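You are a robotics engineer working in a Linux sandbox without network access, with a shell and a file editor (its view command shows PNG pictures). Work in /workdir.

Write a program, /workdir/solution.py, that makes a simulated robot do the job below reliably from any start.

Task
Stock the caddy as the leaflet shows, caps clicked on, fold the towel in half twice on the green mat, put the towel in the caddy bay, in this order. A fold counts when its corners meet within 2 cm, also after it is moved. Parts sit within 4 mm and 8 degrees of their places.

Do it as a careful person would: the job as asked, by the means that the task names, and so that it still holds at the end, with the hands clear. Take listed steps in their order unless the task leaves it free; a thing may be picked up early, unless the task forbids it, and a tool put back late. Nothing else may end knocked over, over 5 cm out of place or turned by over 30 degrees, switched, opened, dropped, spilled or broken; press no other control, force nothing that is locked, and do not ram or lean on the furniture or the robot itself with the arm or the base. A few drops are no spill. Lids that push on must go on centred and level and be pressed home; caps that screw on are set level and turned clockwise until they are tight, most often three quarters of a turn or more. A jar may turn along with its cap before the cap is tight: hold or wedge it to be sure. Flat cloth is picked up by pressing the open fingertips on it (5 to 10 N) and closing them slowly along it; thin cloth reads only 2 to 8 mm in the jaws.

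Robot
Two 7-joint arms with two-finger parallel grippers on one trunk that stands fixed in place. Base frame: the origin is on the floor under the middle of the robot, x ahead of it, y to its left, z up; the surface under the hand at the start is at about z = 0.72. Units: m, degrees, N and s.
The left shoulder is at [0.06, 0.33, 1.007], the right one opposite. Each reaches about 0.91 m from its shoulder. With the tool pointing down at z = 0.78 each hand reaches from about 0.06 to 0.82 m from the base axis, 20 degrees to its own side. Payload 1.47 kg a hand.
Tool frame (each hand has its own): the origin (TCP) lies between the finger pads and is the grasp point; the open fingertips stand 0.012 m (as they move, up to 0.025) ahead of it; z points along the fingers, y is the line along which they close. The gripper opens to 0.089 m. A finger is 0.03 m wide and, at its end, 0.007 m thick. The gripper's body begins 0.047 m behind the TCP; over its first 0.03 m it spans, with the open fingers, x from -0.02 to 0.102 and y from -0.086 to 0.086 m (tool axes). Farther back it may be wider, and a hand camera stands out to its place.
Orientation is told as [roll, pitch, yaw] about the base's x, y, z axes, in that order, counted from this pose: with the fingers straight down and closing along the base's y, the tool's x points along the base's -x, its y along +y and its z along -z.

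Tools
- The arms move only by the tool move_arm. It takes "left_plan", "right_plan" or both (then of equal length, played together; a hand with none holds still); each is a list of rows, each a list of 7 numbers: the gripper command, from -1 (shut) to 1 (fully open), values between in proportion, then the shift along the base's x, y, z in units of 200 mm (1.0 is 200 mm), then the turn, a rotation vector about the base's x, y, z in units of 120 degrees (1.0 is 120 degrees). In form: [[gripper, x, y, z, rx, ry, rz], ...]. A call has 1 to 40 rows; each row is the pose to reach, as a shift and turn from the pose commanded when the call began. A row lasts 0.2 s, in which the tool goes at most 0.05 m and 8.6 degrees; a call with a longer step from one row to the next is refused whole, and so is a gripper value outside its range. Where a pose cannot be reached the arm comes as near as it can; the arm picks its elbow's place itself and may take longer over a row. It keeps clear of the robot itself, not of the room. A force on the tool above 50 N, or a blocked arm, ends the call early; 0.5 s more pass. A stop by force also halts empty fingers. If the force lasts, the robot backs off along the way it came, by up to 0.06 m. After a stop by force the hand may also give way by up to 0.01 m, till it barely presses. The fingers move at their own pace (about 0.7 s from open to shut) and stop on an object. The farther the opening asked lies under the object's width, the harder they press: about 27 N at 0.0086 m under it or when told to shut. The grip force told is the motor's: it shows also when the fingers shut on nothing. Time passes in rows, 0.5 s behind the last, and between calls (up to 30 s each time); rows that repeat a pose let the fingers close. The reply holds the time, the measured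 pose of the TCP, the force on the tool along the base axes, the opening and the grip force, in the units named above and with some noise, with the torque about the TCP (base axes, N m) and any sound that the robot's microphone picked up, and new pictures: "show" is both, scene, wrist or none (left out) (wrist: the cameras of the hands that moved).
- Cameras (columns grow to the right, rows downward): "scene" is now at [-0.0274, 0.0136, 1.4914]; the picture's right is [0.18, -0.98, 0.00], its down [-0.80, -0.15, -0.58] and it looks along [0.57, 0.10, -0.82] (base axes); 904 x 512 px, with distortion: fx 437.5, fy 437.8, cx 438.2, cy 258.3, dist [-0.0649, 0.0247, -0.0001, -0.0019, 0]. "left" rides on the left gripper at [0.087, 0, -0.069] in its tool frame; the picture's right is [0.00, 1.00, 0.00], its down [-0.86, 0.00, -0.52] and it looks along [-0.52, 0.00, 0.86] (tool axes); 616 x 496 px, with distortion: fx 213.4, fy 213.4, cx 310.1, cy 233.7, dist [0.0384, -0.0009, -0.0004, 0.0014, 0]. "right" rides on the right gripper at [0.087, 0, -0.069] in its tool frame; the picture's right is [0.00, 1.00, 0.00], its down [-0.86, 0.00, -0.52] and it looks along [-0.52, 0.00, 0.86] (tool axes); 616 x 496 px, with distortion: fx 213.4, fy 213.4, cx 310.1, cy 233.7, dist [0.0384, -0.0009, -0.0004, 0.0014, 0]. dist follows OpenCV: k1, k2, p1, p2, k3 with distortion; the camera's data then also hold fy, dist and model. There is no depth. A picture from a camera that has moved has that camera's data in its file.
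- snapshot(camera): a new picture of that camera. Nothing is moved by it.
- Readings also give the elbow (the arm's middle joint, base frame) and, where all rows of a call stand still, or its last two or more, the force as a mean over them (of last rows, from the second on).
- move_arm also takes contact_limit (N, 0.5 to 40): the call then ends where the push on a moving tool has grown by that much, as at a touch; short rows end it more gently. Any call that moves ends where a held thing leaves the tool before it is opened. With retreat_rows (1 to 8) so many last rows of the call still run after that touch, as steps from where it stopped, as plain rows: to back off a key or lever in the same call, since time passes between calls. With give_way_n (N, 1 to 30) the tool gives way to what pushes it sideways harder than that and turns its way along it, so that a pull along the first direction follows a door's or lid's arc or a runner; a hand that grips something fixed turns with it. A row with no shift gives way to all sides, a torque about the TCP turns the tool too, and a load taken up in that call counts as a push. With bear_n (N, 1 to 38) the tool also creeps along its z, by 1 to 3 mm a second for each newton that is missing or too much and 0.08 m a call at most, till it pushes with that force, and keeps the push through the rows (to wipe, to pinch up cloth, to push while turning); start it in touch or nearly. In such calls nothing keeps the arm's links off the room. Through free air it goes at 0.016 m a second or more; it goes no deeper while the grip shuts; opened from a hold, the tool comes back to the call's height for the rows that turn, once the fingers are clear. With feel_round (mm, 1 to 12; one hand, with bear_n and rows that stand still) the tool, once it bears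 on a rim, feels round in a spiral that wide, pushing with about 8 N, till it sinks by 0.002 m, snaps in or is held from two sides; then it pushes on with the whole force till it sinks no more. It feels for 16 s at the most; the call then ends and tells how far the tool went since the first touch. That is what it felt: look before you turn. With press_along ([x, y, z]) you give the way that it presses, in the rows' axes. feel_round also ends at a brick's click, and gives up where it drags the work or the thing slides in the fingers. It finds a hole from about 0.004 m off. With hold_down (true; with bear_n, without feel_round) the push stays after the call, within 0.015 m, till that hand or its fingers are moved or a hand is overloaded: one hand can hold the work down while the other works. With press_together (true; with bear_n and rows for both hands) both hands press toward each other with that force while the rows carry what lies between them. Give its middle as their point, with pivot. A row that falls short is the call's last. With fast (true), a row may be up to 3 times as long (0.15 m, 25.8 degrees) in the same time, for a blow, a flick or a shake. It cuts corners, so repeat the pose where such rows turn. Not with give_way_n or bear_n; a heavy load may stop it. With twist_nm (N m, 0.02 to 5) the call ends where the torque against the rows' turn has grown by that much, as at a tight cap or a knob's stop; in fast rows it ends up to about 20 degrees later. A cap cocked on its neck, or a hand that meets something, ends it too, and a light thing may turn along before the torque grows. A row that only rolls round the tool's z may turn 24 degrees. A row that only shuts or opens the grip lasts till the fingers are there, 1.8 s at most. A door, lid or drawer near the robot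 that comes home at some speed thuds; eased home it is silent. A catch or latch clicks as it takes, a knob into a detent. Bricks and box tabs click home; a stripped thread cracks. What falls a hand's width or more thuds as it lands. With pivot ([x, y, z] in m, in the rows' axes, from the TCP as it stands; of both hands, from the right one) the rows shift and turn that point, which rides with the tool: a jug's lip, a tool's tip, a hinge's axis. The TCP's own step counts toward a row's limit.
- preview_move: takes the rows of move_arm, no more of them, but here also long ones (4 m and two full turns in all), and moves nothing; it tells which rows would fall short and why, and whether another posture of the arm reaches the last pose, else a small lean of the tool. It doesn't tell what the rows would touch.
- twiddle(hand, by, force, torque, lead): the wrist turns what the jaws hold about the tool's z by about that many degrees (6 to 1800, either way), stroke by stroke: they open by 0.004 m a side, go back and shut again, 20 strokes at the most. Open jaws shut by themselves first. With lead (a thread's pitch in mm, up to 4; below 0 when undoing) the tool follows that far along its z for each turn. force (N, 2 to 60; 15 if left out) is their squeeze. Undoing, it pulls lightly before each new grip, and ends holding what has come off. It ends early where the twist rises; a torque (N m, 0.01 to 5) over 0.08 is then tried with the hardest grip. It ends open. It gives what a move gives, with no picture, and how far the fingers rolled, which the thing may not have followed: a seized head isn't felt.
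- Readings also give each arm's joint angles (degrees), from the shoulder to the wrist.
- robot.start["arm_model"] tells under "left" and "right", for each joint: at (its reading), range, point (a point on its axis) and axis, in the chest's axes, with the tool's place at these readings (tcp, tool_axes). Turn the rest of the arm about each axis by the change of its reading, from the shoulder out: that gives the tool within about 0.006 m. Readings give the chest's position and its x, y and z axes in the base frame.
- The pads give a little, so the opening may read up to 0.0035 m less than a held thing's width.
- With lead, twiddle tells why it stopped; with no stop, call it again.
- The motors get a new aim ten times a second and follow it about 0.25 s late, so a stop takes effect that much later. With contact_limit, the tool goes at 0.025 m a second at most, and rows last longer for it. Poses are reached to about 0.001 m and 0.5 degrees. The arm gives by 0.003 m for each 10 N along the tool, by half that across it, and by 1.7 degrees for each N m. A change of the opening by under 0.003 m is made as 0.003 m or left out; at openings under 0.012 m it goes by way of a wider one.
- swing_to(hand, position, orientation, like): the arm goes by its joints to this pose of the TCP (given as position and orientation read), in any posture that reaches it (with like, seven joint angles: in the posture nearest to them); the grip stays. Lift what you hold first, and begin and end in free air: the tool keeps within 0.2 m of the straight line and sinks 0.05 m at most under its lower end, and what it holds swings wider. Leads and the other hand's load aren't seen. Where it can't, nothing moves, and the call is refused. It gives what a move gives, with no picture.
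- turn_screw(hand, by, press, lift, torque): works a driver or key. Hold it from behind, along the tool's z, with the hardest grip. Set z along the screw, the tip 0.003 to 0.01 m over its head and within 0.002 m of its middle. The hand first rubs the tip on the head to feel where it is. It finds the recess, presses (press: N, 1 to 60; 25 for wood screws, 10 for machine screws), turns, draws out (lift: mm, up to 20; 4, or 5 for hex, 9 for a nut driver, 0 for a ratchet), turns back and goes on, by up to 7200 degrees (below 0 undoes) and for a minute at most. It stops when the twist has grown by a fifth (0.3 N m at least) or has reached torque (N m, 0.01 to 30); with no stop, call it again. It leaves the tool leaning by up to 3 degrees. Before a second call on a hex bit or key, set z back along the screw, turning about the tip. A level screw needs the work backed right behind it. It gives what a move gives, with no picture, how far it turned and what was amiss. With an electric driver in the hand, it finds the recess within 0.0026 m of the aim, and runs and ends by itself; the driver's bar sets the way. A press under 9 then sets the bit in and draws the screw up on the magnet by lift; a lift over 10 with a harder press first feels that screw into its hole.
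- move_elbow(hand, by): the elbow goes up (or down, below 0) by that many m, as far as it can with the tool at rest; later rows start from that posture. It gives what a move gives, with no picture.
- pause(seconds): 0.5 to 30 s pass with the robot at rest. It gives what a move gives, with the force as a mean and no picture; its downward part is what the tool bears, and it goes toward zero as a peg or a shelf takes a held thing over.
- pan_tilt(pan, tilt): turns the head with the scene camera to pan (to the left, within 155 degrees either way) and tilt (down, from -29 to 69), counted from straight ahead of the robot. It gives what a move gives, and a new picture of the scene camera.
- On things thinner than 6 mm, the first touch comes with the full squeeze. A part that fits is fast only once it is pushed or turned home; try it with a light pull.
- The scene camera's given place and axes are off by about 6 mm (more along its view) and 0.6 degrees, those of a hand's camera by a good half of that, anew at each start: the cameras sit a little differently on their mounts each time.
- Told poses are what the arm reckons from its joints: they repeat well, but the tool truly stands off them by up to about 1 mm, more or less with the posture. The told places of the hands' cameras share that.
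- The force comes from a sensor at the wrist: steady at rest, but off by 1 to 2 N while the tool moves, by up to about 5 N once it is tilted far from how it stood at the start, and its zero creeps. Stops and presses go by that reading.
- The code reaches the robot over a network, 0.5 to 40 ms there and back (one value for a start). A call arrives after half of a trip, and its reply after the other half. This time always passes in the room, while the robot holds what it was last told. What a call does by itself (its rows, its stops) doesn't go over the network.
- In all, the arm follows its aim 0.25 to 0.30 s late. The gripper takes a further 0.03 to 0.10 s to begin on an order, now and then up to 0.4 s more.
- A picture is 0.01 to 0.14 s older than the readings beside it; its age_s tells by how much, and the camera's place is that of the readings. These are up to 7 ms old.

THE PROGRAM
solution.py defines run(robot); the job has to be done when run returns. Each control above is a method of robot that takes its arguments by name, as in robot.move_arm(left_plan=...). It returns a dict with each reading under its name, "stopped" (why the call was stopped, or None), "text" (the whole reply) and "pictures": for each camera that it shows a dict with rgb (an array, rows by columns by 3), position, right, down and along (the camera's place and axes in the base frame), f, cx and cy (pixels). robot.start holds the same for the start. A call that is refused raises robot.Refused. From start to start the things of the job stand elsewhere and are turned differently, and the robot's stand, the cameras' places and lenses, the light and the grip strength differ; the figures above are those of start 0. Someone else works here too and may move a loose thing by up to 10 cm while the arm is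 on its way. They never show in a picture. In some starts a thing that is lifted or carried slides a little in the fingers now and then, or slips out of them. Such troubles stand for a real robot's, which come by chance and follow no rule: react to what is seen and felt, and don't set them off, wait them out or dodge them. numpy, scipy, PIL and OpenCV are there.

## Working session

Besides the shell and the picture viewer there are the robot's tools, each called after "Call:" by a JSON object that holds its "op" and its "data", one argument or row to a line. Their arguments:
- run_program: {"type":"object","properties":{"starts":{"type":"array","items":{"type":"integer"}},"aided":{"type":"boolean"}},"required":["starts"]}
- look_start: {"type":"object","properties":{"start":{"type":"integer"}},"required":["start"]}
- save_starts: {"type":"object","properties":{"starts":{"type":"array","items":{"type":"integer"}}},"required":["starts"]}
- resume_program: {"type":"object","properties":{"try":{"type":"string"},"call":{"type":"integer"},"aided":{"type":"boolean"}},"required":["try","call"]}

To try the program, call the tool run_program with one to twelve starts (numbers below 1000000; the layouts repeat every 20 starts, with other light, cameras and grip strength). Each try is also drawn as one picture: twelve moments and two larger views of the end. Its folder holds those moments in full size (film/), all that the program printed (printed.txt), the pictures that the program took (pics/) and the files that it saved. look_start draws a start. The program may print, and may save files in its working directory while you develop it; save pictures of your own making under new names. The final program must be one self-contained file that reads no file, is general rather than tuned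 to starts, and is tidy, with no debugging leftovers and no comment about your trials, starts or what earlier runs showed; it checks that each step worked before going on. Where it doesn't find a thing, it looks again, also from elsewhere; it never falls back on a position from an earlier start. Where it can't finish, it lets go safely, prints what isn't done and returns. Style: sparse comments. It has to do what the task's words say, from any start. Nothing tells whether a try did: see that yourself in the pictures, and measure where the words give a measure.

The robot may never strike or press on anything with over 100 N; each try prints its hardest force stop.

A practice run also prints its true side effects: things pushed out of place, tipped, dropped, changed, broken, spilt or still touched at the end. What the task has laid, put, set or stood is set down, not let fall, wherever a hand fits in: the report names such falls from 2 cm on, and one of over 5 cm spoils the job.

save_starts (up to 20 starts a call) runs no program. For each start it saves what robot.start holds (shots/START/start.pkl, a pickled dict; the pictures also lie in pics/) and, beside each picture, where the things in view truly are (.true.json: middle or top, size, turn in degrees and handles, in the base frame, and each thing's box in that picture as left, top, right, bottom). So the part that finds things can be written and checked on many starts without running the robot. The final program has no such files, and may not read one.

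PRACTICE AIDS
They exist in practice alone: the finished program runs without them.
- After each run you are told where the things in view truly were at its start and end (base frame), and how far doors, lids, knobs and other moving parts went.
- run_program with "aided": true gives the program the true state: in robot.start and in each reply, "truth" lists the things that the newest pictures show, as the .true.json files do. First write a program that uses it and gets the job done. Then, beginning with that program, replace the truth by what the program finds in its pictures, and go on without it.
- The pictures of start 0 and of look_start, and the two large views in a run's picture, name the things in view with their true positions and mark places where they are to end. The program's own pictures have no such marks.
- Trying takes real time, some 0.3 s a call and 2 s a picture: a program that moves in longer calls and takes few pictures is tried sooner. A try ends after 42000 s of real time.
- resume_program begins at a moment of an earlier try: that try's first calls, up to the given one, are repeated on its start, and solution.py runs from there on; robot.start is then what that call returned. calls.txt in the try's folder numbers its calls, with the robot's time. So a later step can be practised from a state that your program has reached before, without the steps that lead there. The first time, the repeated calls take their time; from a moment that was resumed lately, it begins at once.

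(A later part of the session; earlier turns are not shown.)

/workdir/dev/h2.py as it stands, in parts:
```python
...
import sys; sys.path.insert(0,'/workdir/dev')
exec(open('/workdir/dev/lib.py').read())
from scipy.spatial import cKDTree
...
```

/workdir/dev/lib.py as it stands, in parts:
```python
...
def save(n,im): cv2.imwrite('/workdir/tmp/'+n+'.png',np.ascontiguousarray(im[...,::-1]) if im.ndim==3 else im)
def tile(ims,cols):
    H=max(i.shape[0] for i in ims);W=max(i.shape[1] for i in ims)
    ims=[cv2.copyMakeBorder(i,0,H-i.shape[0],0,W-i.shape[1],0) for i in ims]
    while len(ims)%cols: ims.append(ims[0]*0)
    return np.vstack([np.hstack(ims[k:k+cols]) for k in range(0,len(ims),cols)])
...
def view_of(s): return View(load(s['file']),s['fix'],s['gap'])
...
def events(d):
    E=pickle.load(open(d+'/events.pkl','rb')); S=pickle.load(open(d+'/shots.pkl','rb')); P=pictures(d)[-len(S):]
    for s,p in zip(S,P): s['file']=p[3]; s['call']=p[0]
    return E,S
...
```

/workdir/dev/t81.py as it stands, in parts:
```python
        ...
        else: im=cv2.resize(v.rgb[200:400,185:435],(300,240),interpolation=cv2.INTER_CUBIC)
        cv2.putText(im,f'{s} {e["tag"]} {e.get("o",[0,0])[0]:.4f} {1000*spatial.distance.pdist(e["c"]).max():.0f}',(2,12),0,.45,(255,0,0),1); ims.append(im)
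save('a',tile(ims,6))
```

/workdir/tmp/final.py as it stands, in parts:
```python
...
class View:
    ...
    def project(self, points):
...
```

```bash
cd /workdir && for s in 400 402 403 405 409 411 414 417; do echo "=== $s"; sed -n '/STEP.*packet/,/M kclamp/p' runs/057_start$s/log.txt | grep -E "M (round|shut|hanging)|quad" | cut -c1-150; done; grep -n "class Quad" -A32 src/40_mat.py; grep -n "def top_corner" -A28 src/40_mat.py; for s in 400 402 403 405 409 411 414 417; do sed -n '/^DONE/,$p' runs/057_start$s/log.txt | grep -E "DIST|press" | head -3 | sed 's/.*DIST/DIST/' | tr '\n' ' '; echo; done
```

```text
=== 400
   quad [[0.406, 0.57], [0.406, 0.436], [0.576, 0.436], [0.576, 0.57]] sides [0.134 0.17  0.134 0.17 ] skew 0.000 gaps [0.    0.002 0.004 0.   ] fille
  M round 355.3 o 0.0496 from tip [[-123, -61, 2], [-130, -53, 5], [-124, -62, 7]] K1 in 123 goal err  {}
  M shut 360.1 o 0.0048 from tip [[-123, -61, 2], [-129, -53, 5], [-123, -63, 7]] K1 in 123 goal err  {'grip': 27.9}
  M hanging 363.9 max 29 plies [[-5, 4], [-16, 11], [-29, 2]] z [44, 45, 39, 48] K1-tip [8, -61, -126] 0.0045
  M round 383.0 o 0.0659 from tip [[22, 1, -1], [20, 5, -7], [23, -6, -7]] K1 in -24 goal err  {}
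  M shut 392.4 o 0.0058 from tip [[22, 1, 2], [21, 6, 1], [23, -6, 0]] K1 in -24 goal err  {'grip': 4.1}
=== 402
   quad [[0.381, 0.462], [0.372, 0.345], [0.545, 0.337], [0.555, 0.472]] sides [0.118 0.173 0.136 0.174] skew 0.016 gaps [0.    0.009 0.002 0.001] fil
  M round 350.0 o 0.0497 from tip [[-125, -65, 7], [-123, -60, 14], [-122, -60, 15]] K1 in 128 goal err  {}
  M shut 354.3 o 0.008 from tip [[-126, -65, 6], [-123, -60, 15], [-119, -58, 15]] K1 in 128 goal err  {'grip': 18.8}
  M round 359.7 o 0.0499 from tip [[-128, -45, 6], [-124, -40, 14], [-120, -39, 15]] K1 in 128 goal err  {}
  M shut 368.6 o 0.0064 from tip [[-128, -45, 6], [-124, -41, 14], [-120, -39, 14]] K1 in 128 goal err  {'grip': 2.8}
  M hanging 373.2 max 23 plies [[-4, 3], [-22, 4], [-20, 3]] z [49, 44, 48, 52] K1-tip [14, -51, -121] 0.0039
  M round 391.5 o 0.066 from tip [[24, 3, -5], [14, 8, -12], [11, -3, -9]] K1 in -25 goal err  {}
  M shut 401.1 o 0.0039 from tip [[26, 3, 3], [16, 7, 1], [11, -3, 1]] K1 in -26 goal err  {'grip': 28.2}
=== 403
   quad [[0.364, 0.457], [0.364, 0.341], [0.531, 0.335], [0.539, 0.47]] sides [0.116 0.167 0.135 0.175] skew 0.010 gaps [0.    0.005 0.001 0.001] fill
  M round 342.1 o 0.0496 from tip [[-125, -60, 2], [-122, -61, 5], [-121, -61, 6]] K1 in 125 goal err  {}
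  M shut 350.8 o 0.0071 from tip [[-125, -60, 2], [-122, -61, 5], [-120, -60, 6]] K1 in 126 goal err  {'grip': 8.4}
  M hanging 354.6 max 22 plies [[-5, 1], [-19, 8], [-21, 3]] z [46, 42, 41, 47] K1-tip [12, -64, -124] 0.0054
  M round 372.6 o 0.0663 from tip [[28, -4, -9], [24, -4, -17], [21, -10, -14]] K1 in -26 goal err  {}
  M shut 382.0 o 0.0061 from tip [[30, -4, 3], [28, -3, 1], [24, -9, 0]] K1 in -27 goal err  {'grip': 3.5}
=== 405
   quad [[0.48, 0.492], [0.452, 0.359], [0.62, 0.334], [0.649, 0.453]] sides [0.136 0.17  0.122 0.173] skew 0.007 gaps [0.003 0.007 0.001 0.001] fille
  M round 347.6 o 0.0495 from tip [[-119, -60, 4], [-121, -55, 5], [-118, -57, 14]] K1 in 131 goal err  {}
  M shut 352.6 o 0.0045 from tip [[-118, -61, 3], [-121, -55, 4], [-117, -58, 13]] K1 in 131 goal err  {'grip': 28.1}
  M hanging 356.4 max 20 plies [[-1, -2], [-7, 0], [-19, -1]] z [50, 47, 48, 52] K1-tip [9, -59, -120] 0.0039
  M round 375.4 o 0.066 from tip [[27, -4, -1], [23, -2, -5], [20, -8, -12]] K1 in -23 goal err  {}
  M shut 385.4 o 0.0045 from tip [[27, -5, 4], [24, -2, 2], [21, -8, 1]] K1 in -23 goal err  {'grip': 27.8}
=== 409
   quad [[0.403, 0.497], [0.38, 0.349], [0.549, 0.334], [0.571, 0.456]] sides [0.149 0.169 0.124 0.173] skew 0.000 gaps [0.009 0.004 0.001 0.001] fill
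  M round 359.9 o 0.0497 from tip [[-119, -63, 3], [-125, -52, 7], [-119, -57, 5]] K1 in 130 goal err  {}
  M shut 369.3 o 0.0091 from tip [[-119, -63, 3], [-125, -52, 7], [-119, -57, 5]] K1 in 130 goal err  {'grip': 27.5}
  M round 374.6 o 0.0499 from tip [[-122, -43, 3], [-128, -32, 7], [-122, -37, 6]] K1 in 130 goal err  {}
  M shut 384.4 o 0.0075 from tip [[-122, -43, 3], [-128, -32, 8], [-120, -38, 5]] K1 in 130 goal err  {'grip': 23.5}
  M round 389.7 o 0.0497 from tip [[-125, -28, 3], [-131, -17, 8], [-123, -22, 5]] K1 in 130 goal err  {}
  M shut 399.1 o 0.0068 from tip [[-125, -28, 3], [-131, -17, 8], [-123, -23, 5]] K1 in 130 goal err  {'grip': 4.6}
  M hanging 402.9 max 28 plies [[-8, -5], [-24, -5], [-23, -8]] z [52, 43, 40, 52] K1-tip [46, -25, -118] 0.0065
  M round 421.2 o 0.0655 from tip [[37, -27, -2], [32, -26, -14], [29, -38, -7]] K1 in -17 goal err  {}
  M shut 431.2 o 0.0044 from tip [[35, -26, 12], [34, -24, -2], [30, -38, -2]] K1 in -16 goal err  {'grip': 28.1}
=== 411
   quad [[0.391, 0.426], [0.377, 0.296], [0.549, 0.29], [0.564, 0.422]] sides [0.131 0.172 0.134 0.173] skew 0.018 gaps [0.    0.009 0.    0.001] fill
  M round 366.8 o 0.0496 from tip [[-119, -60, 3], [-122, -58, 21], [-118, -61, 22]] K1 in 124 goal err  {}
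  M shut 371.7 o 0.0048 from tip [[-119, -60, 4], [-122, -58, 21], [-118, -61, 22]] K1 in 124 goal err  {'grip': 28.1}
  M hanging 375.5 max 33 plies [[-1, 1], [-29, -8], [-30, -10]] z [53, 59, 46, 48] K1-tip [34, -52, -117] 0.0044
  M round 394.0 o 0.066 from tip [[21, -1, 6], [19, 2, -13], [18, -9, -13]] K1 in -22 goal err  {}
  M shut 408.8 o 0.0056 from tip [[22, -2, 2], [20, 3, 1], [19, -8, 0]] K1 in -22 goal err  {'grip': 3.7}
=== 414
   quad [[0.452, 0.379], [0.432, 0.246], [0.588, 0.227], [0.61, 0.364]] sides [0.134 0.157 0.139 0.159] skew 0.009 gaps [0.001 0.006 0.002 0.001] fill
  M round 442.9 o 0.0497 from tip [[-127, -63, 2], [-130, -55, 5], [-129, -59, 6]] K1 in 135 goal err  {}
  M shut 452.3 o 0.0064 from tip [[-127, -63, 2], [-130, -55, 5], [-128, -59, 6]] K1 in 135 goal err  {'grip': 2.1}
  M hanging 456.1 max 24 plies [[-4, 4], [-19, 12], [-24, 2]] z [42, 37, 33, 41] K1-tip [19, -63, -128] 0.004
  M round 474.2 o 0.066 from tip [[27, 4, -4], [20, 10, -11], [20, -1, -12]] K1 in -25 goal err  {}
  M shut 483.6 o 0.0056 from tip [[27, 4, 2], [21, 11, 1], [22, 0, 0]] K1 in -26 goal err  {'grip': 3.9}
=== 417
   quad [[0.411, 0.343], [0.389, 0.206], [0.558, 0.184], [0.58, 0.309]] sides [0.138 0.17  0.126 0.172] skew 0.001 gaps [0.002 0.004 0.002 0.001] fill
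  M round 341.8 o 0.0495 from tip [[-121, -63, 2], [-127, -52, 4], [-122, -57, 5]] K1 in 131 goal err  {}
  M shut 346.0 o 0.0117 from tip [[-121, -63, 2], [-127, -52, 4], [-121, -58, 5]] K1 in 131 goal err  {'grip': 22.7}
  M round 351.4 o 0.0503 from tip [[-124, -43, 2], [-130, -32, 4], [-125, -38, 5]] K1 in 131 goal err  {}
  M shut 356.3 o 0.0043 from tip [[-124, -43, 2], [-130, -32, 5], [-123, -33, 7]] K1 in 131 goal err  {'grip': 22.6}
  M hanging 360.1 max 25 plies [[-1, 6], [-21, 9], [-19, 1]] z [50, 45, 40, 50] K1-tip [23, -49, -120] 0.0039
  M round 378.1 o 0.0659 from tip [[26, 1, 2], [21, 5, -11], [19, -3, -11]] K1 in -24 goal err  {}
  M shut 387.5 o 0.0055 from tip [[27, 2, 4], [23, 6, 2], [21, -2, 0]] K1 in -25 goal err  {'grip': 3.0}
146:class Quad:
147-    """Corners in the order front left, back left, back right, front right; the front is along the axis."""
148-
149-    def __init__(self, corners, outline):
150-        self.corners, self.outline = corners, outline
151-        self.sides = np.linalg.norm(corners - np.roll(corners, -1, 0), axis=1)
152-        self.front, self.back = corners[[0, 3]], corners[[1, 2]]
153-        self.axis = heading(self.front.mean(0) - self.back.mean(0))
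154-        self.gaps = np.array([np.linalg.norm(outline.points - corner, axis=1).min() for corner in corners])
155-
156-    def fits(self, lengths, widths, most_skew=0.035, most_gap=0.025):
157-        """Whether it is a rectangle with its sides in these ranges, filled to its corners."""
158-        skew = np.ptp(np.linalg.norm(self.corners[:2] - self.corners[2:], axis=1))
159-        filled = self.outline.area / max(cv2.contourArea(self.corners.astype(np.float32)), 1e-6)
160-        log('   quad', self.corners.round(3).tolist(), 'sides', self.sides.round(3), 'skew %.3f' % skew, 'gaps', self.gaps.round(3), 'filled %.3f' % filled)
161-        return (all(low < side < high for side, (low, high) in zip(self.sides, (lengths, widths) * 2))
162-                and skew < most_skew and self.gaps.max() < most_gap and abs(filled - 1.02) < 0.08)
163-
164-
165-def seam(view, centre, direction):
166-    """How plainly an edge that lies on more cloth runs in about a compass direction near a point."""
167-    grey, yellow, best = np.log(view.rgb[..., :2].astype(np.float32).mean(2) + 6), yellow_map(view), 0.0
168-    for angle in direction + np.arange(-18, 19, 2):
169-        grid = lifted(centre + level_grid((0, 0), 0.11, 0.0015, 0)[..., :2] @ turn2(angle).T, MAT + 0.003)
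170-        inside = ndimage.minimum_filter(view.sample(yellow, grid) > 0.5, (41, 11), mode='constant')
171-        shade = ndimage.uniform_filter1d(view.sample(grey, grid), 41, axis=0)
172-        best = max(best, (np.minimum(np.roll(shade, 2, 1), np.roll(shade, -2, 1)) - shade)[inside].max(initial=0))
173-    return best
174-
175-
176-def top_corner(view, corner, outward, least):
177-    """The top layer's corner, given the outline's; its edges throw thin shadows, of at least some contrast, on the layers below."""
178-    grey, yellow = np.log(view.rgb[..., :2].astype(np.float32).mean(2) + 6), yellow_map(view)
176:def top_corner(view, corner, outward, least):
177-    """The top layer's corner, given the outline's; its edges throw thin shadows, of at least some contrast, on the layers below."""
178-    grey, yellow = np.log(view.rgb[..., :2].astype(np.float32).mean(2) + 6), yellow_map(view)
179-    depths, runs, slopes = np.arange(-0.012, 0.046, 0.0005), np.linspace(-0.016, 0.016, 45), np.linspace(-0.3, 0.3, 31)
180-    across, top = (depths[:, None] + slopes[:, None, None] * runs)[..., None], corner.copy()
181-    for turn in (-45, 45):
182-        grid = lifted(corner - across * toward(outward + turn) - (0.028 + runs[:, None]) * toward(outward - turn), MAT + 0.004)
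183-        shade, inside = view.sample(grey, grid), ndimage.minimum_filter1d(view.sample(yellow, grid) > 0.5, 7, axis=1)
184-        steps = (np.tanh(10 * (np.roll(shade, -2, 1) - np.roll(shade, 1, 1))) * inside).mean(2)[:, :-2]
185-        seams = np.argwhere((steps == ndimage.maximum_filter(steps, (2 * len(slopes), 9))) & (steps > least))
186-        top -= max([0, *(depths[j] - 0.024 * slopes[i] for i, j in seams)]) * toward(outward + turn)
187-    return top
DIST [7, 8, 8, 9, 13, 15]    press 426.6 {'right': (np.float64(0.5), [-1.1, -0.4, 7.5])} DIST [8, 8, 8, 9, 13, 15] 
DIST [5, 13, 13, 15, 16, 18]    press 445.2 {'right': (np.float64(-0.4), [-1.0, 0.1, 8.1])} DIST [5, 12, 13, 16, 16, 17] 
DIST [4, 7, 9, 11, 12, 13]    press 419.1 {'right': (np.float64(0.1), [-1.2, 0.2, 7.9])} DIST [4, 6, 10, 11, 12, 13] 
DIST [2, 8, 10, 11, 14, 15]    press 420.0 {'right': (np.float64(-0.3), [-1.7, -0.7, 8.4])} DIST [2, 8, 10, 10, 13, 13] 
DIST [2, 13, 13, 17, 18, 21]    press 473.3 {'right': (np.float64(16.2), [-0.9, 0.4, 8.1])} DIST [2, 15, 16, 17, 17, 20] 
DIST [2, 10, 11, 13, 13, 13]    press 441.8 {'right': (np.float64(0.2), [-1.7, -1.1, 9.0])} DIST [3, 9, 10, 11, 11, 11] 
DIST [10, 11, 12, 12, 15, 21] DIST [10, 11, 12, 12, 15, 21] 
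DIST [9, 9, 10, 12, 12, 16]    press 430.1 {'right': (np.float64(-0.3), [-1.4, 0.6, 7.7])} DIST [9, 9, 10, 12, 13, 16] 
```

```bash
cd /workdir/dev && python3 - <<'E'
exec(open('/workdir/dev/lib.py').read())
ims=[]
for s in (400,402,409,414,417,403):
    E,S=events(f'/workdir/runs/057_start{s}')
    k=[i for i,e in enumerate(E) if e['tag']=='step' and e['stage']=='packet'][0]
    r=[e for e in E[k:] if e['tag']=='round'][0]
    h=[e for e in E[k:] if e['tag']=='hanging'][0]
    f=[e for e in E[k:] if e['tag']=='flipped'][0]
    d=[e for e in E[k:] if e['tag']=='done'][0]
    for e in (r,h,f,d):
        sh=S[e['shot']]; v=view_of(sh)
        if sh['camera']=='scene':
            c=v.project(np.array(e['towel']['centre'] if 'centre' in e['towel'] else e['towel']['middle'])); x,y=int(c[0]),int(c[1])
            im=cv2.resize(cv2.copyMakeBorder(v.rgb,100,100,100,100,0)[y+100-64:y+100+64,x+100-80:x+100+80],(300,240),interpolation=cv2.INTER_CUBIC)
        else: im=cv2.resize(v.rgb,(300,240),interpolation=cv2.INTER_AREA)
        cv2.putText(im,f'{s} {e["tag"]}',(2,12),0,.45,(255,255,255),1); ims.append(im)
save('a',tile(ims,4))
E
```

```text
(no output)
```

View /workdir/tmp/a.png

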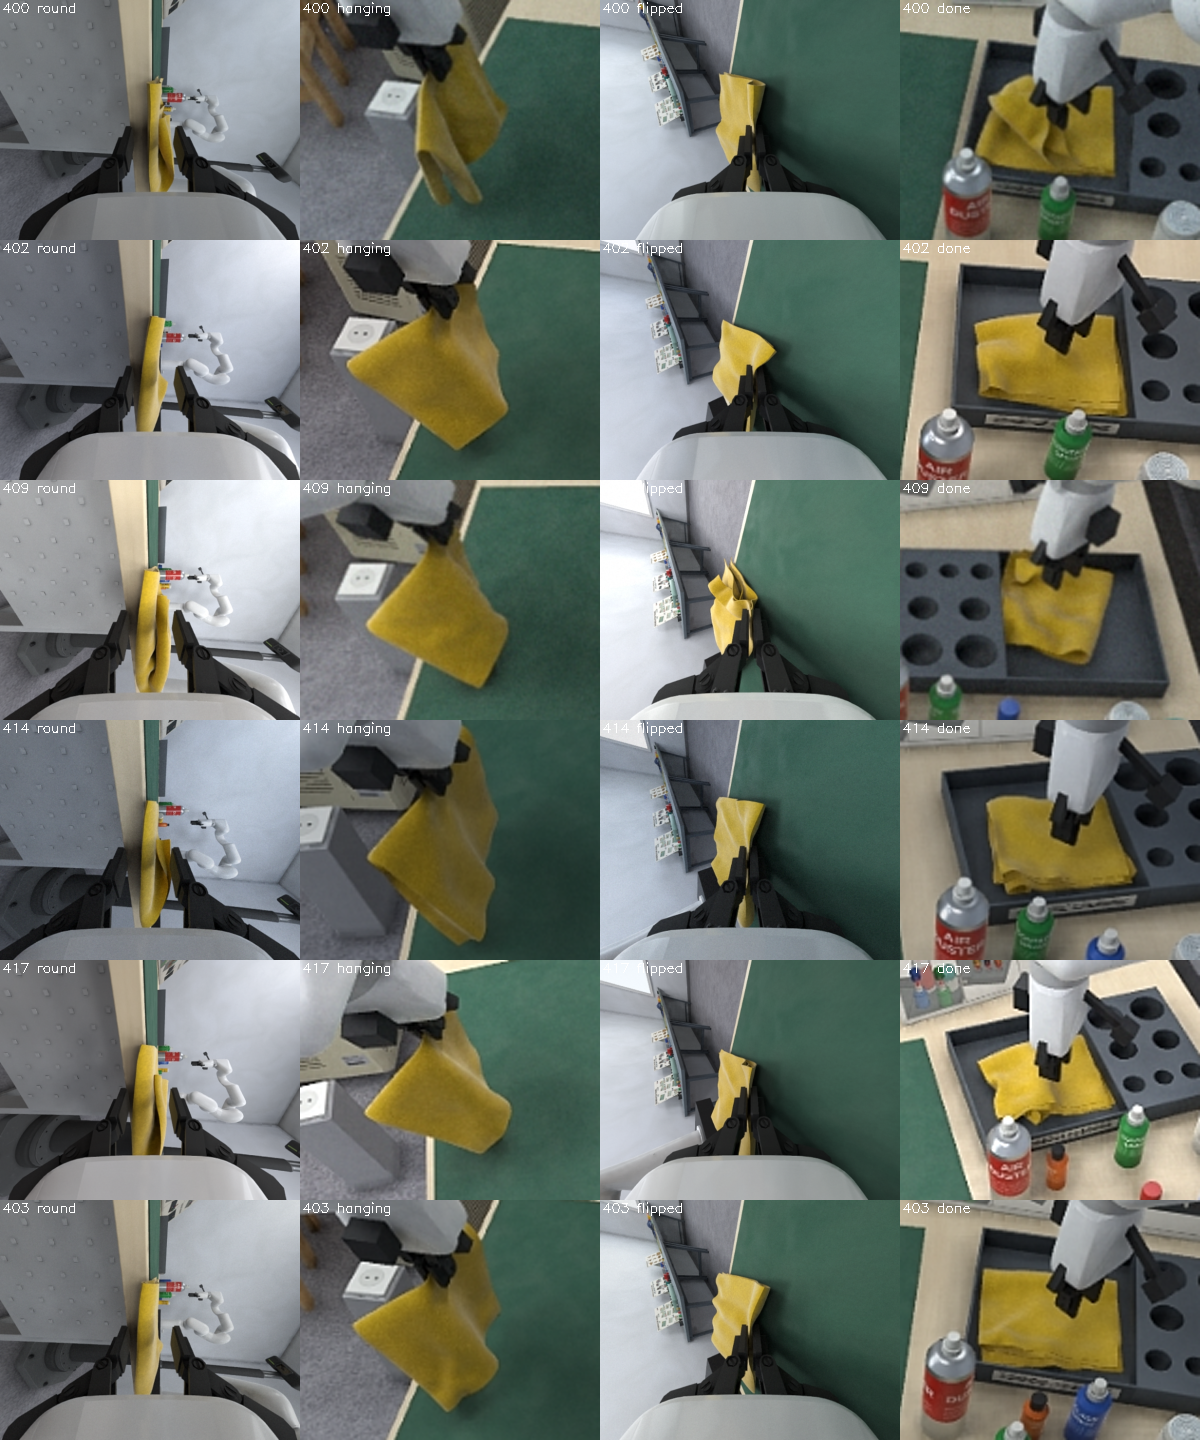

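```bash
cd /workdir; for r in 055 056 057; do for d in runs/${r}_start*; do echo "$d $(stat -c %y $d/calls.txt | cut -c12-19) $(stat -c %y $d/log.txt | cut -c12-19) $(ls $d/pics | wc -l) $(tail -1 $d/calls.txt | cut -c1-30) first $(stat -c %y $d/pics/000_scene.png | cut -c12-19) $(stat -c %w $d/log.txt | cut -c12-19)"; done; done
```

```text
runs/055_start360 00:00:00 13:30:49 140 248 442.3 s snapshot first 00:00:00 12:40:28
runs/055_start362 00:00:00 13:20:09 122 218 372.0 s snapshot first 00:00:00 12:40:29
runs/055_start363 00:00:00 13:16:57 66 159 318.3 s snapshot first 00:00:00 12:40:29
runs/055_start364 00:00:00 13:53:27 182 386 708.2 s snapshot first 00:00:00 12:40:27
runs/055_start365 00:00:00 13:46:37 142 295 532.1 s snapshot first 00:00:00 12:40:03
runs/055_start366 00:00:00 13:24:46 76 154 423.4 s snapshot first 00:00:00 12:40:02
runs/055_start369 00:00:00 13:27:42 86 214 400.5 s snapshot first 00:00:00 12:39:56
runs/055_start370 00:00:00 13:37:34 142 271 488.5 s snapshot first 00:00:00 12:40:07
runs/055_start371 00:00:00 13:27:15 142 249 426.1 s snapshot first 00:00:00 12:39:59
runs/055_start375 00:00:00 13:19:30 102 205 360.6 s snapshot first 00:00:00 12:40:00
runs/055_start377 00:00:00 13:26:20 130 228 398.8 s snapshot first 00:00:00 12:40:35
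runs/055_start378 00:00:00 13:19:45 124 221 379.5 s snapshot first 00:00:00 12:40:29
runs/056_start380 00:00:00 16:24:18 164 491 950.2 s snapshot first 00:00:00 14:13:20
runs/056_start382 00:00:00 16:35:43 292 617 1090.6 s snapshot first 00:00:00 14:13:15
runs/056_start383 00:00:00 15:53:16 330 697 1207.4 s snapshot first 00:00:00 14:13:51
runs/056_start384 00:00:00 16:03:56 212 511 963.2 s snapshot first 00:00:00 14:13:18
runs/056_start385 00:00:00 16:18:24 216 487 932.5 s snapshot first 00:00:00 14:13:14
runs/056_start386 00:00:00 16:18:01 208 509 945.4 s snapshot first 00:00:00 14:13:15
runs/056_start389 00:00:00 16:47:01 242 609 1200.8 s snapshot first 00:00:00 14:13:52
runs/056_start390 00:00:00 16:20:58 206 528 984.8 s snapshot first 00:00:00 14:13:18
runs/056_start391 00:00:00 16:55:19 386 707 1201.4 s snapshot first 00:00:00 14:13:51
runs/056_start394 00:00:00 15:40:39 516 725 1201.3 s snapshot first 00:00:00 14:13:44
runs/056_start395 00:00:00 16:31:09 204 487 935.5 s snapshot first 00:00:00 14:13:51
runs/056_start397 00:00:00 16:36:21 240 606 1101.3 s snapshot first 00:00:00 14:13:48
runs/057_start400 00:00:00 19:37:31 142 250 434.6 s snapshot first 00:00:00 18:21:34
runs/057_start402 00:00:00 19:46:06 148 261 452.9 s snapshot first 00:00:00 18:21:32
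runs/057_start403 00:00:00 19:29:38 144 246 427.3 s snapshot first 00:00:00 18:21:59
runs/057_start404 00:00:00 19:26:30 112 199 348.2 s snapshot first 00:00:00 18:22:21
runs/057_start405 00:00:00 19:35:56 144 246 427.5 s snapshot first 00:00:00 18:22:05
runs/057_start406 00:00:00 19:07:44 66 133 296.0 s snapshot first 00:00:00 18:21:19
runs/057_start409 00:00:00 19:55:30 160 280 479.6 s snapshot first 00:00:00 18:21:44
runs/057_start410 00:00:00 19:12:57 108 192 340.0 s snapshot first 00:00:00 18:21:29
runs/057_start411 00:00:00 19:44:47 154 268 450.0 s snapshot first 00:00:00 18:22:17
runs/057_start414 00:00:00 19:43:14 154 286 529.5 s snapshot first 00:00:00 18:21:32
runs/057_start415 00:00:00 19:09:37 64 146 261.8 s snapshot first 00:00:00 18:22:12
runs/057_start417 00:00:00 19:41:50 146 253 438.2 s snapshot first 00:00:00 18:22:21
```

```bash
cd /workdir && cat src/70_stock.py
```

```text
# ---------------------------------------------------------------- stocking the caddy

ORDER = ('pot', 'can', 'lid', 'red cap', 'green bottle', 'blue bottle', 'green cap', 'blue cap', 'remover', 'brush', 'swab tube')
# Each cap with the part that it goes on, and the height of its rim on that part when home.
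CAPS = {'lid': ('pot', 0.0705), 'red cap': ('can', 0.14), 'green cap': ('green bottle', 0.0825), 'blue cap': ('blue bottle', 0.0825)}
PICK_PLAY, PLACE_PLAY, CLEAR, SQUEEZE = 0.005, 0.003, 0.014, 0.009
HAND = 'right'


class Stocker:
    def __init__(self, arms, hands):
        self.arms, self.hands, self.chain = arms, hands, arms.chain[HAND]
        self.caddy, self.bodies, self.placed, self.snaps = None, {}, set(), 0
        self.blocked, self.misfits, self.doubted, self.jostled = set(), [], {}, False

    def others(self, name):
        return [body for other, body in self.bodies.items() if other != name]

    def look(self, camera=HAND):
        return paint(self.arms.look(camera), level_grid(self.caddy.xy - [0.05, 0], (0.25, 0.22), 0.005, TABLE))

    def within_reach(self, pos, rot):
        joints = self.chain.posture(pos, rot)
        return joints is not None and abs(joints[6]) < 150 and joints[3] < 163

    def go(self, way):
        return self.arms.play({HAND: way + way[-1:]})

    def rise(self, z):
        pos, rot = self.arms.aim[HAND]
        return self.arms.line(HAND, *self.hands.eased(HAND, at(pos, max(z, pos[2])), rot))

    def visit(self, xy, z, nose):
        way = self.rise(z)
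        self.go(way + self.arms.line(HAND, *self.hands.pose(HAND, at(xy, z), nose, 0), FULL, start=way[-1]))
        return self.look()

    def spots(self, centre, half, cell=0.005):
        spots = level_grid(centre, half, cell, 0).reshape(-1, 3)[:, :2]
        spots = spots[spots[:, 0] < self.caddy.xy[0] + 0.2]
        return lifted(spots, self.caddy.ground(spots))

    def survey(self):
        """Find the caddy, and learn from its holes how the hand's camera is mounted."""
        arms = self.arms
        for _ in range(3):
            self.hands.park(HAND)
            self.caddy, match = spot_caddy(arms.look('scene'), (0.65, -0.15), (0.3, 0.45), range(0, 360, 4))
            plate = self.caddy.world(PLATE)
            if match < 0.6 or not self.hands.enter(HAND, at(plate - [0.1, 0], 0.98), -90):
                arms.robot.pan_tilt(pan=heading(plate), tilt=55)
                continue
            views = [self.visit(plate + shift, z, nose) for shift, z, nose in (
                ((-0.03, 0), 0.91, -90), ((-0.03, 0), 0.84, -90), ((-0.07, 0), 0.91, -45), ((-0.07, 0.0), 0.91, 20),
                ((-0.03, 0), 0.91, 90), ((-0.03, -0.02), 0.84, 90), ((-0.03, 0), 0.91, 90))]
            caddy, match = spot_caddy(views[0], plate, 0.04, self.caddy.yaw + np.arange(-4, 5))
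            caddy, fix, share = fit_caddy(views, caddy, list(HOLES), True)
            log('caddy', caddy.xy.round(4), round(caddy.yaw, 2), match, share, fix.round(4).tolist(), arms.reply['time_s'])
            if share > 0.25:
                self.caddy, arms.fix[HAND] = caddy, fix
                return
        raise Failed('the caddy was not found')

    def follow_caddy(self):
        """Look at the empty holes again, in case the caddy has shifted with all that stands in it."""
        plate, old = self.caddy.world(PLATE), self.caddy
        views = [self.visit(plate - [0.05, 0], 0.95, nose) for nose in (-90, 0, 90)]
        empty = [name for name in HOLES if name not in self.placed]
        caddy, _, share = fit_caddy(views, old, empty) if empty else (old, None, 0)
        log('caddy again', (1000 * (caddy.world(PLATE) - plate)).round(1), round(caddy.yaw - old.yaw, 2), share)
        if share > 0.2 and np.linalg.norm(caddy.world(PLATE) - plate) > 0.0015:
            self.caddy = caddy
            for name in self.placed:
                self.bodies[name] = Body(name, at(caddy.world(old.local(self.bodies[name].foot[:2])), self.bodies[name].foot[2]))

    def follow_part(self, name):
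        """Look at a part in its hole, where it has some play."""
        body = self.bodies[name]
        views = [self.visit(body.foot[:2] - 0.06 * toward(nose), 0.94, nose) for nose in (-60, 0, 60)]
        seen, quality = settle(views, body, self.others(name), 0.006)
        log('  followed', name, off(body), off(seen), round(quality, 2))
        if quality > 0.25:
            self.bodies[name] = seen

    def find_parts(self):
        """Find all that is still to be placed, standing in front of the caddy or fallen anywhere."""
        centre = self.caddy.xy
        views = [self.visit(centre + shift, 0.93, nose) for shift, nose in (
            ((-0.22, -0.17), 45), ((-0.27, -0.02), 0), ((-0.22, 0.13), -45))]
        before, self.bodies = self.bodies, {name: self.bodies[name] for name in self.placed}
        spots, doubtful = self.spots(centre - [0.15, 0], (0.3, 0.35)), []
        for name in SHAPES:
            if name not in self.placed:
                body, fit = find_part(views, name, spots[spots[:, 2] == TABLE], self.others(name))
                if fit < 1:
                    other, better = self.best_pose(views, name, spots)
                    if fit < 0.7 or better > fit + 0.15 * (np.linalg.norm(other.middle - body.middle) > 0.05):
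                        body, fit = other, better
                    log(' found', name, body and off(body), body and body.axis.round(1), round(fit, 2))
                if fit > 0.7:
                    self.bodies[name] = body = body.like(before.get(name, body))
                    doubtful += [body] if fit < 0.85 or not body.upright else []
        for body in doubtful:
            if not self.inspect(body):
                del self.bodies[body.name]

    def best_pose(self, views, name, spots):
        holes = [at(self.caddy.hole(hole), CADDY_FLOOR) for hole in HOLES if HOLES[hole][2] > SHAPES[name].radius]
        body, fit = max(find_part(views, name, np.vstack([spots, *holes]), self.others(name)),
                        find_part(views, name, spots, self.others(name), lying=True), key=lambda found: found[1])
        if body and abs(body.axis[2]) < 0.15:
            axis, middle = unit(at(body.axis, 0)), at(body.middle, self.caddy.ground(body.middle[:2]) + body.shape.radius)
            if abs(middle[2] - body.middle[2]) < 0.005:
                body = Body(name, middle - axis * body.shape.height / 2, axis)
        return body, fit

    def search(self, name):
        """Look all over the table for a part, from the head and from the hand, and then closely at the likeliest places."""
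        centre = self.caddy.xy
        spots = self.spots(centre + [-0.12, 0.15], (0.32, 0.55), 0.007)
        views = [self.visit(centre + shift, 0.98, nose) for shift, nose in (((-0.08, -0.1), 0), ((-0.2, 0.2), 0))]
        self.hands.park(HAND)
        guesses = [self.best_pose([view], name, spots) for view in (*views, self.look('scene'))]
        self.hands.enter(HAND, at(centre - [0.2, 0], 1.0), 0)
        for guess, fit in sorted(guesses, key=lambda found: -found[1]):
            log(' guess', name, guess and off(guess), round(fit, 2))
            if fit > 0.45 and self.inspect(guess):
                return
        raise Failed(f'the {name} was not found')

    def inspect(self, guess):
        """Look at a part from two sides; True if it is there."""
        name, xy = guess.name, guess.middle[:2]
        outward = heading(xy - self.chain.shoulder[:2])
        views = [self.visit(xy - 0.03 * toward(outward), 0.93, outward + turn) for turn in (-80, 0, 80)]
        body, fit = self.best_pose(views, name, self.spots(xy, 0.06, 0.004))
        log(' inspected', name, body and off(body), body and body.axis.round(2), round(fit, 2))
        there = fit > (0.8 if body and body.middle[1] > self.caddy.xy[1] + 0.21 else 0.68)
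        if there:
            self.bodies[name] = body.like(guess)
        return there

    def seat(self, name):
        if name in CAPS:
            return Body(name, self.bodies[CAPS[name][0]].point(CAPS[name][1]))
        return Body(name, at(self.caddy.hole(name), CADDY_FLOOR))

    def clear_of_all(self, pose):
        return min((apart(pose, other) for other in self.others(pose.name)), default=1)

    def stopovers(self, body):
        """Poses on a part's way to standing upright, on the most open spots in front of the caddy or in its bay."""
        name, shape = body.name, body.shape
        areas = [self.spots(self.caddy.xy + [-0.225, y], 0.025, 0.025) for y in (-0.15, -0.04, 0.05, 0.13)]
        standing = [max((Body(name, spot) for spot in area), key=self.clear_of_all) for area in areas]
        standing = sorted([*standing, Body(name, at(self.caddy.world(BAY), CADDY_FLOOR))], key=self.clear_of_all, reverse=True)
        standing = [pose for pose in standing if self.clear_of_all(pose) > 0.015]
        yield from standing
        for angle, stand in itertools.product((180, -135, 135, -90, 90, 0), standing):
            axis = at(toward(angle), 0)
            pose = Body(name, stand.foot - axis * shape.height / 2 + shape.radius * UP, axis)
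            if self.clear_of_all(pose) > 0.015 and self.plan(body, pose) and self.plan(pose, stand):
                yield pose
        if body.axis[2] < -0.9:
            yield from (Body(name, stand.point(shape.height), -UP) for stand in standing)

    def route(self, name):
        """The next move on a part's way to its seat, as (part, goal, plan) or None; it may be to clear a neighbour away."""
        body = self.bodies[name]
        near = [other for other in self.others(name) if other.name not in self.placed and apart(body, other) < 0.05]
        moves = itertools.chain([(body, self.seat(name))] * body.upright,
                                ((part, goal) for part in [body, *near] for goal in self.stopovers(part)))
        for part, goal in moves:
            plan = np.linalg.norm(goal.foot - part.foot) + np.linalg.norm(goal.axis - part.axis) > 0.02 and self.plan(part, goal)
            if plan:
                return part, goal, plan
        return None

    def ceiling(self, name, start, end):
        """The height at which the hand clears what stands about its way."""
        run = end[:2] - start[:2]
        tops = [CADDY_TOP + 0.02]
        for body in self.others(name):
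            share = np.clip((body.middle[:2] - start[:2]) @ run / max(run @ run, 1e-9), 0, 1)
            if np.linalg.norm(start[:2] + share * run - body.middle[:2]) < 0.14:
                tops.append(body.top)
        return max(tops) + 0.02

    def skyline(self, name, xy):
        """The height of the highest thing at or close to each of some places."""
        heights = np.where((np.abs(self.caddy.local(xy)) < CADDY_HALF + CLEAR).all(-1), CADDY_TOP, TABLE)
        for body in self.others(name):
            heights = np.maximum(heights, body.top * (body_distance(lifted(xy, body.middle[2]), body) < CLEAR))
        return heights

    def carry_way(self, grip, start, end):
        """Rows that take a held part from one pose of the hand to another, no higher than it has to go."""
        line = self.arms.line
        way = [(*start, grip.width - SQUEEZE)]
        across = way + line(HAND, *end, step=0.02, start=way[0])
        own = np.vstack([*hand_points(grip.width), grip.points()])
        points = np.array([at(pos, 0) + own @ tool_axes(rot).T for pos, rot, _ in across])
        needs = ndimage.maximum_filter1d((self.skyline(grip.name, points[..., :2]) + CLEAR - points[..., 2]).max(1), 3)
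        needs[[0, -1]] = np.maximum(needs[[0, -1]], [start[0][2], end[0][2]])
        heights = np.minimum(np.maximum.accumulate(needs), np.maximum.accumulate(needs[::-1])[::-1])
        for (pos, rot, _), z in zip(across, heights):
            way += line(HAND, at(pos, z), rot, step=0.03, start=way[-1])
        return way[1:] + line(HAND, *end, step=0.03, start=way[-1])

    def plan(self, body, goal):
        """The grip and the two spins that leave the hand most room at a part and at its goal, or None."""
        name, others = body.name, self.others(body.name)
        if body.upright and goal.upright:
            kinds = [(pitch, 0.012) for pitch in (0, 15, 30, 45, 55, -15, -30)]
        else:
            kinds = [(pitch, depth) for pitch in (45, 58, -30, -38, 90, 70, -70, -90, -125, -135, 145)
                     for depth in (0.01, 0.003, -0.003) if depth > 0 or abs(toward(pitch)[0]) > 0.5]
        spins, lasts, options = spins_on(body), spins_on(goal), []
        for pitch, depth in kinds:
            for rank, low in enumerate(GRIPS[name]):
                grip = Grip(name, pitch, low, depth)
                pick, place = (np.minimum(grip.rooms(pose, play, others, self.caddy), 0.011)
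                               for pose, play in ((body, PICK_PLAY), (goal, PLACE_PLAY)))
                merit = (np.minimum.outer(pick, place) + 0.2 * np.add.outer(pick, place) - 5e-5 * abs(pitch) + 0.3 * depth
                         - 0.0015 * rank - 8e-6 * (np.abs(np.subtract.outer(spins, lasts)) + np.abs(lasts + 170)))
                options += [(merit[i, j], grip, spins[i], lasts[j]) for i in np.flatnonzero(pick > 0.002)
                            for j in np.flatnonzero(place > 0.002) if (name, spins[i] % 180 // 30) not in self.blocked]
        feasible = functools.cache(lambda grip, pose, spin: all(self.within_reach(*grip.pose(pose, spin, rise)) for rise in (0, 0.07)))
        ranked = (option[1:] for option in sorted(options, key=lambda option: -option[0]))
        ranked = (option for option in ranked if feasible(option[0], goal, option[2]) and feasible(option[0], body, option[1]))
        for grip, spin, last in itertools.islice(ranked, 150):
            if all(self.within_reach(*row[:2]) for row in self.carry_way(grip, grip.pose(body, spin), grip.pose(goal, last))[::2]):
                return grip, spin, last
        return None

    def reach_for(self, pos, rot, gap):
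        """Bring the empty hand over everything to a pose."""
        arms = self.arms
        high = self.ceiling(None, arms.aim[HAND][0], pos) + 0.03
        way = self.rise(high)
        if np.abs(np.array(arms.reply[HAND + '_joint angles'])[[0, 2]]).max() > 100:
            self.go(way + arms.line(HAND, *self.hands.pose(HAND, at(self.caddy.xy - [0.16, 0], 1.0), 0, 0), start=way[-1]))
            self.hands.enter(HAND, at(self.caddy.xy - [0.18, 0], 1.0), 0)
            way = arms.line(HAND)
        way += arms.line(HAND, *self.hands.eased(HAND, at(pos, max(high, pos[2])), rot), gap, start=way[-1])
        self.go(way + arms.line(HAND, pos, rot, start=way[-1]))
        if np.linalg.norm(arms.pose(HAND)[0] - pos) > 0.004:
            raise Missed('the hand did not get there')

    def confirm(self, body, reach):
        """The part as the hand's camera sees it now, within reach of where it was."""
        view, others = self.look(), self.others(body.name)
        if not body.upright:
            seen, quality = edge_fit([view], body, others, level_grid((0, 0), reach / 2, 0.0005, 0).reshape(-1, 3))
        else:
            seen, quality = settle([view], body, others, reach)
        like = likeness([view], seen, others)[0]
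        log('  seen', off(seen), round(quality, 2), round(like, 2), self.arms.reply['time_s'])
        found_again = np.linalg.norm(self.doubted.get(body.name, 0) - body.foot) < 0.005
        if not found_again and (quality < 0.22 or like < 0.2 and body.upright):
            self.doubted[body.name] = body.foot
            raise Missed(f'the {body.name} is not where it was')
        return seen if quality >= 0.22 else body

    def pick(self, body, grip, spin):
        arms = self.arms
        pos, rot = grip.pose(body, spin)
        rise = body.top + 0.045 - pos[2]
        self.reach_for(pos + rise * UP, rot, grip.width + 2 * PICK_PLAY)
        for reach in (0.01, 0.005, 0.005):
            last, body = body, self.confirm(body, reach)
            if reach < 0.01 and np.linalg.norm(body.foot - last.foot) < 0.002:
                break
            arms.move(HAND, *grip.pose(body, spin, rise))
        self.bodies[body.name] = body
        pos, rot = grip.pose(body, spin)
        if not arms.move(HAND, pos, rot, step=0.02, contact_limit=3) and arms.pose(HAND)[0][2] > pos[2] + 0.003:
            self.misfits.append((body.name, spin % 180 // 30))
            self.blocked = {fit for fit in self.misfits[-4:] if self.misfits.count(fit) > 1}
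            raise Missed(f'the fingers touched something on the way to the {body.name}')
        arms.move(HAND, gap=grip.width - SQUEEZE)
        if abs(arms.opening(HAND) - grip.width) > 0.005:
            arms.move(HAND, gap=grip.width + 2 * PICK_PLAY)
            raise Missed(f'the fingers did not get the {body.name}')

    def carry(self, grip, goal, spin, rise):
        arms = self.arms
        arrived = self.go(self.carry_way(grip, arms.aim[HAND], grip.pose(goal, spin, rise)))
        if arms.opening(HAND) < grip.width - 0.005:
            raise Missed(f'the {grip.name} slipped out')
        return arrived

    def lower(self, grip, goal, spin, limit):
        """Lower a held part until it rests; returns how far over its goal it stopped."""
        self.arms.move(HAND, *grip.pose(goal, spin, -0.008), step=0.004, contact_limit=limit)
        return self.shortfall(grip, goal)

    def shortfall(self, grip, goal):
        if self.arms.opening(HAND) < grip.width - 0.005:
            raise Missed(f'the {grip.name} slipped out')
        log('   foot over goal', (1000 * (grip.body(*self.arms.pose(HAND)).foot - goal.foot)).round(1))
        return grip.body(*self.arms.pose(HAND)).foot[2] - goal.foot[2]

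    def let_go(self, grip, goal):
        arms = self.arms
        self.bodies[goal.name] = goal
        arms.move(HAND, gap=grip.width + 2 * PLACE_PLAY)
        self.go(arms.line(HAND, at(arms.aim[HAND][0], goal.top + 0.045), step=0.02))

    def set_down(self, grip, goal, spin):
        self.carry(grip, goal, spin, 0.02)
        self.lower(grip, goal, spin, 4)
        self.let_go(grip, goal)

    def push(self, limit):
        """Push straight down, harder and harder, until something snaps or the force reaches the limit."""
        arms = self.arms
        start, snaps = arms.pose(HAND)[0], arms.snaps
        for _ in range(18):
            pos, force = arms.pose(HAND)[0], arms.force(HAND)[2]
            if arms.snaps > snaps or force > limit - 1 or start[2] - pos[2] > 0.02:
                break
            if not arms.move(HAND, arms.aim[HAND][0] + at(start - pos, -np.clip(0.0005 * (limit - force), 0.001, 0.005)), count=2):
                break
        log('    pushed', (1000 * (arms.pose(HAND)[0] - start)).round(1), arms.force(HAND), arms.snaps - snaps)

    def touch(self, point, yaws, bodies):
        """Set the shut fingertips on a point from above, in one of the given yaws; returns the pose."""
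        points, now = np.vstack(hand_points(0)), split(self.arms.aim[HAND][1])[1]
        rots = [(attitude(yaw, pitch), pitch) for pitch in (0, 10, 20, 30, 45) for yaw in sorted(yaws, key=lambda yaw: abs(wrap(yaw - now)))]
        poses = [(point - tool_axes(rot) @ [-0.015 * (pitch > 0), 0, finger_reach(0)], rot) for rot, pitch in rots]
        for least, (pos, rot) in itertools.product((0.01, 0.001), poses):
            if (room_for(pos + points @ tool_axes(rot).T, bodies, self.caddy) > least
                    and all(self.within_reach(pos + rise * UP, rot) for rise in (-0.03, 0.02))):
                self.reach_for(pos + 0.015 * UP, rot, 0)
                self.arms.move(HAND, pos - 0.01 * UP, step=0.004, contact_limit=3)
                return pos
        raise Failed('there is no room for the fingers')

    def press(self, cap):
        pos = self.touch(cap.point(cap.shape.height), SPINS, [body for body in self.others(cap.name) if body.name != CAPS[cap.name][0]])
        self.push(47)
        self.arms.move(HAND, pos + 0.02 * UP, step=0.02)

    def roll_clear(self, body):
        """Roll a lying part a little toward its more open side."""
        if abs(body.axis[2]) > 0.5:
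            raise Failed(f'there is no room to take the {body.name}')
        others, side = self.others(body.name), unit(np.cross(body.axis, UP))
        way = max(side, -side, key=lambda way: room_for(body.middle + 0.035 * way[None], others, self.caddy))
        pos = self.touch(at(body.middle + 0.004 * way, body.middle[2] + body.shape.radius), [heading(way), heading(-way)], others)
        self.go(self.arms.line(HAND, self.arms.aim[HAND][0] + 0.02 * way, step=0.004))
        self.arms.move(HAND, pos + 0.02 * (way + UP), step=0.01)

    def insert(self, grip, seat, spin):
        """Put a held part into its hole or a held cap on its part; False if it is still in the hand."""
        arms, name = self.arms, seat.name
        self.carry(grip, seat, spin, (self.bodies[CAPS[name][0]].top if name in CAPS else CADDY_TOP) - seat.foot[2] + 0.012)
        play = 0.005 if name in CAPS else 0.018
        if play < self.lower(grip, seat, spin, 8) < (1 if name in self.misfits else 0.01):
            self.jostled = True
            arms.play({HAND: [(*arms.aim[HAND], arms.gap[HAND])] * 3}, bear_n=10, feel_round=4, press_along=[0, 0, -1])
            brief(arms, HAND, '   felt')
        if self.shortfall(grip, seat) > play:
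            return False
        self.let_go(grip, seat)
        return True

    def advance(self, name):
        """Take a part to its seat, or to a pose from which that will be possible; True once it is seated."""
        if name in CAPS and (self.jostled or name in self.misfits):
            self.follow_part(CAPS[name][0])
        move = self.route(name)
        if not move:
            log('ROLL', name)
            self.roll_clear(self.bodies[name])
            return self.review(self.bodies[name])
        body, goal, (grip, spin, last) = move
        log('plan', body.name, 'pitch', round(grip.pitch), 'foot', grip.foot.round(3), spin, last, goal.foot.round(3), goal.axis.round(1))
        self.pick(body, grip, spin)
        if not np.allclose(goal.foot, self.seat(name).foot):
            self.set_down(grip, goal, last)
            return self.review(goal)
        self.snaps = self.arms.snaps
        if not self.insert(grip, goal, last):
            self.set_down(grip, self.bodies[name], spin)
            self.misfits.append(name)
            if name in CAPS and self.misfits.count(name) % 2 == 0:
                self.bodies[name] = self.bodies[name].upended()
            raise Missed(f'the {name} did not go in')
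        return True

    def review(self, body):
        if not self.inspect(body):
            raise Missed(f'the {body.name} did not stay where it was put')
        return False

    def click_on(self, name):
        for _ in range(4):
            try:
                if self.arms.snaps == self.snaps:
                    self.press(self.bodies[name])
            except Missed as reason:
                print(f'Trying again: {reason}.')
        if self.arms.snaps == self.snaps:
            raise Failed(f'the {name} did not click on')

    def place(self, name):
        for _ in range(16):
            try:
                if name not in self.bodies:
                    self.search(name)
                if self.advance(name):
                    self.placed.add(name)
                    return self.click_on(name) if name in CAPS else None
            except Missed as reason:
                print(f'Looking again: {reason}.')
                log('MISSED', reason)
                self.go(self.rise(0.96))
                if name in self.misfits:
                    self.follow_caddy()
                self.find_parts()
        raise Failed(f'the {name} could not be put in its place')

    def missing(self):
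        """The parts that are not seen in their seats."""
        plate = self.caddy.world(PLATE)
        views = [self.visit(plate - [0.03, 0], 0.96, nose) for nose in (-90, 0, 90)]
        missing = []
        # The pot is all but hidden under its lid, and the brush shows little more than its bristles.
        for name in ORDER[1:]:
            body, others, least = self.bodies[name], self.others(name), 0.1 if name == 'brush' else 0.3
            if not any(likeness([view], pose, others)[0] > least for reach in (0, 0.012)
                       for pose in [settle(views, body, others, reach)[0] if reach else body] for view in views):
                missing.append(name)
        log('SEATS', missing)
        return missing

    def stock(self):
        self.survey()
        for _ in range(3):
            self.find_parts()
            for name in ORDER:
                if name not in self.placed:
                    self.place(name)
            missing = self.missing()
            if not missing:
                return
            self.placed -= set(missing)
        raise Failed(f'the {missing[0]} did not stay in its place')
```

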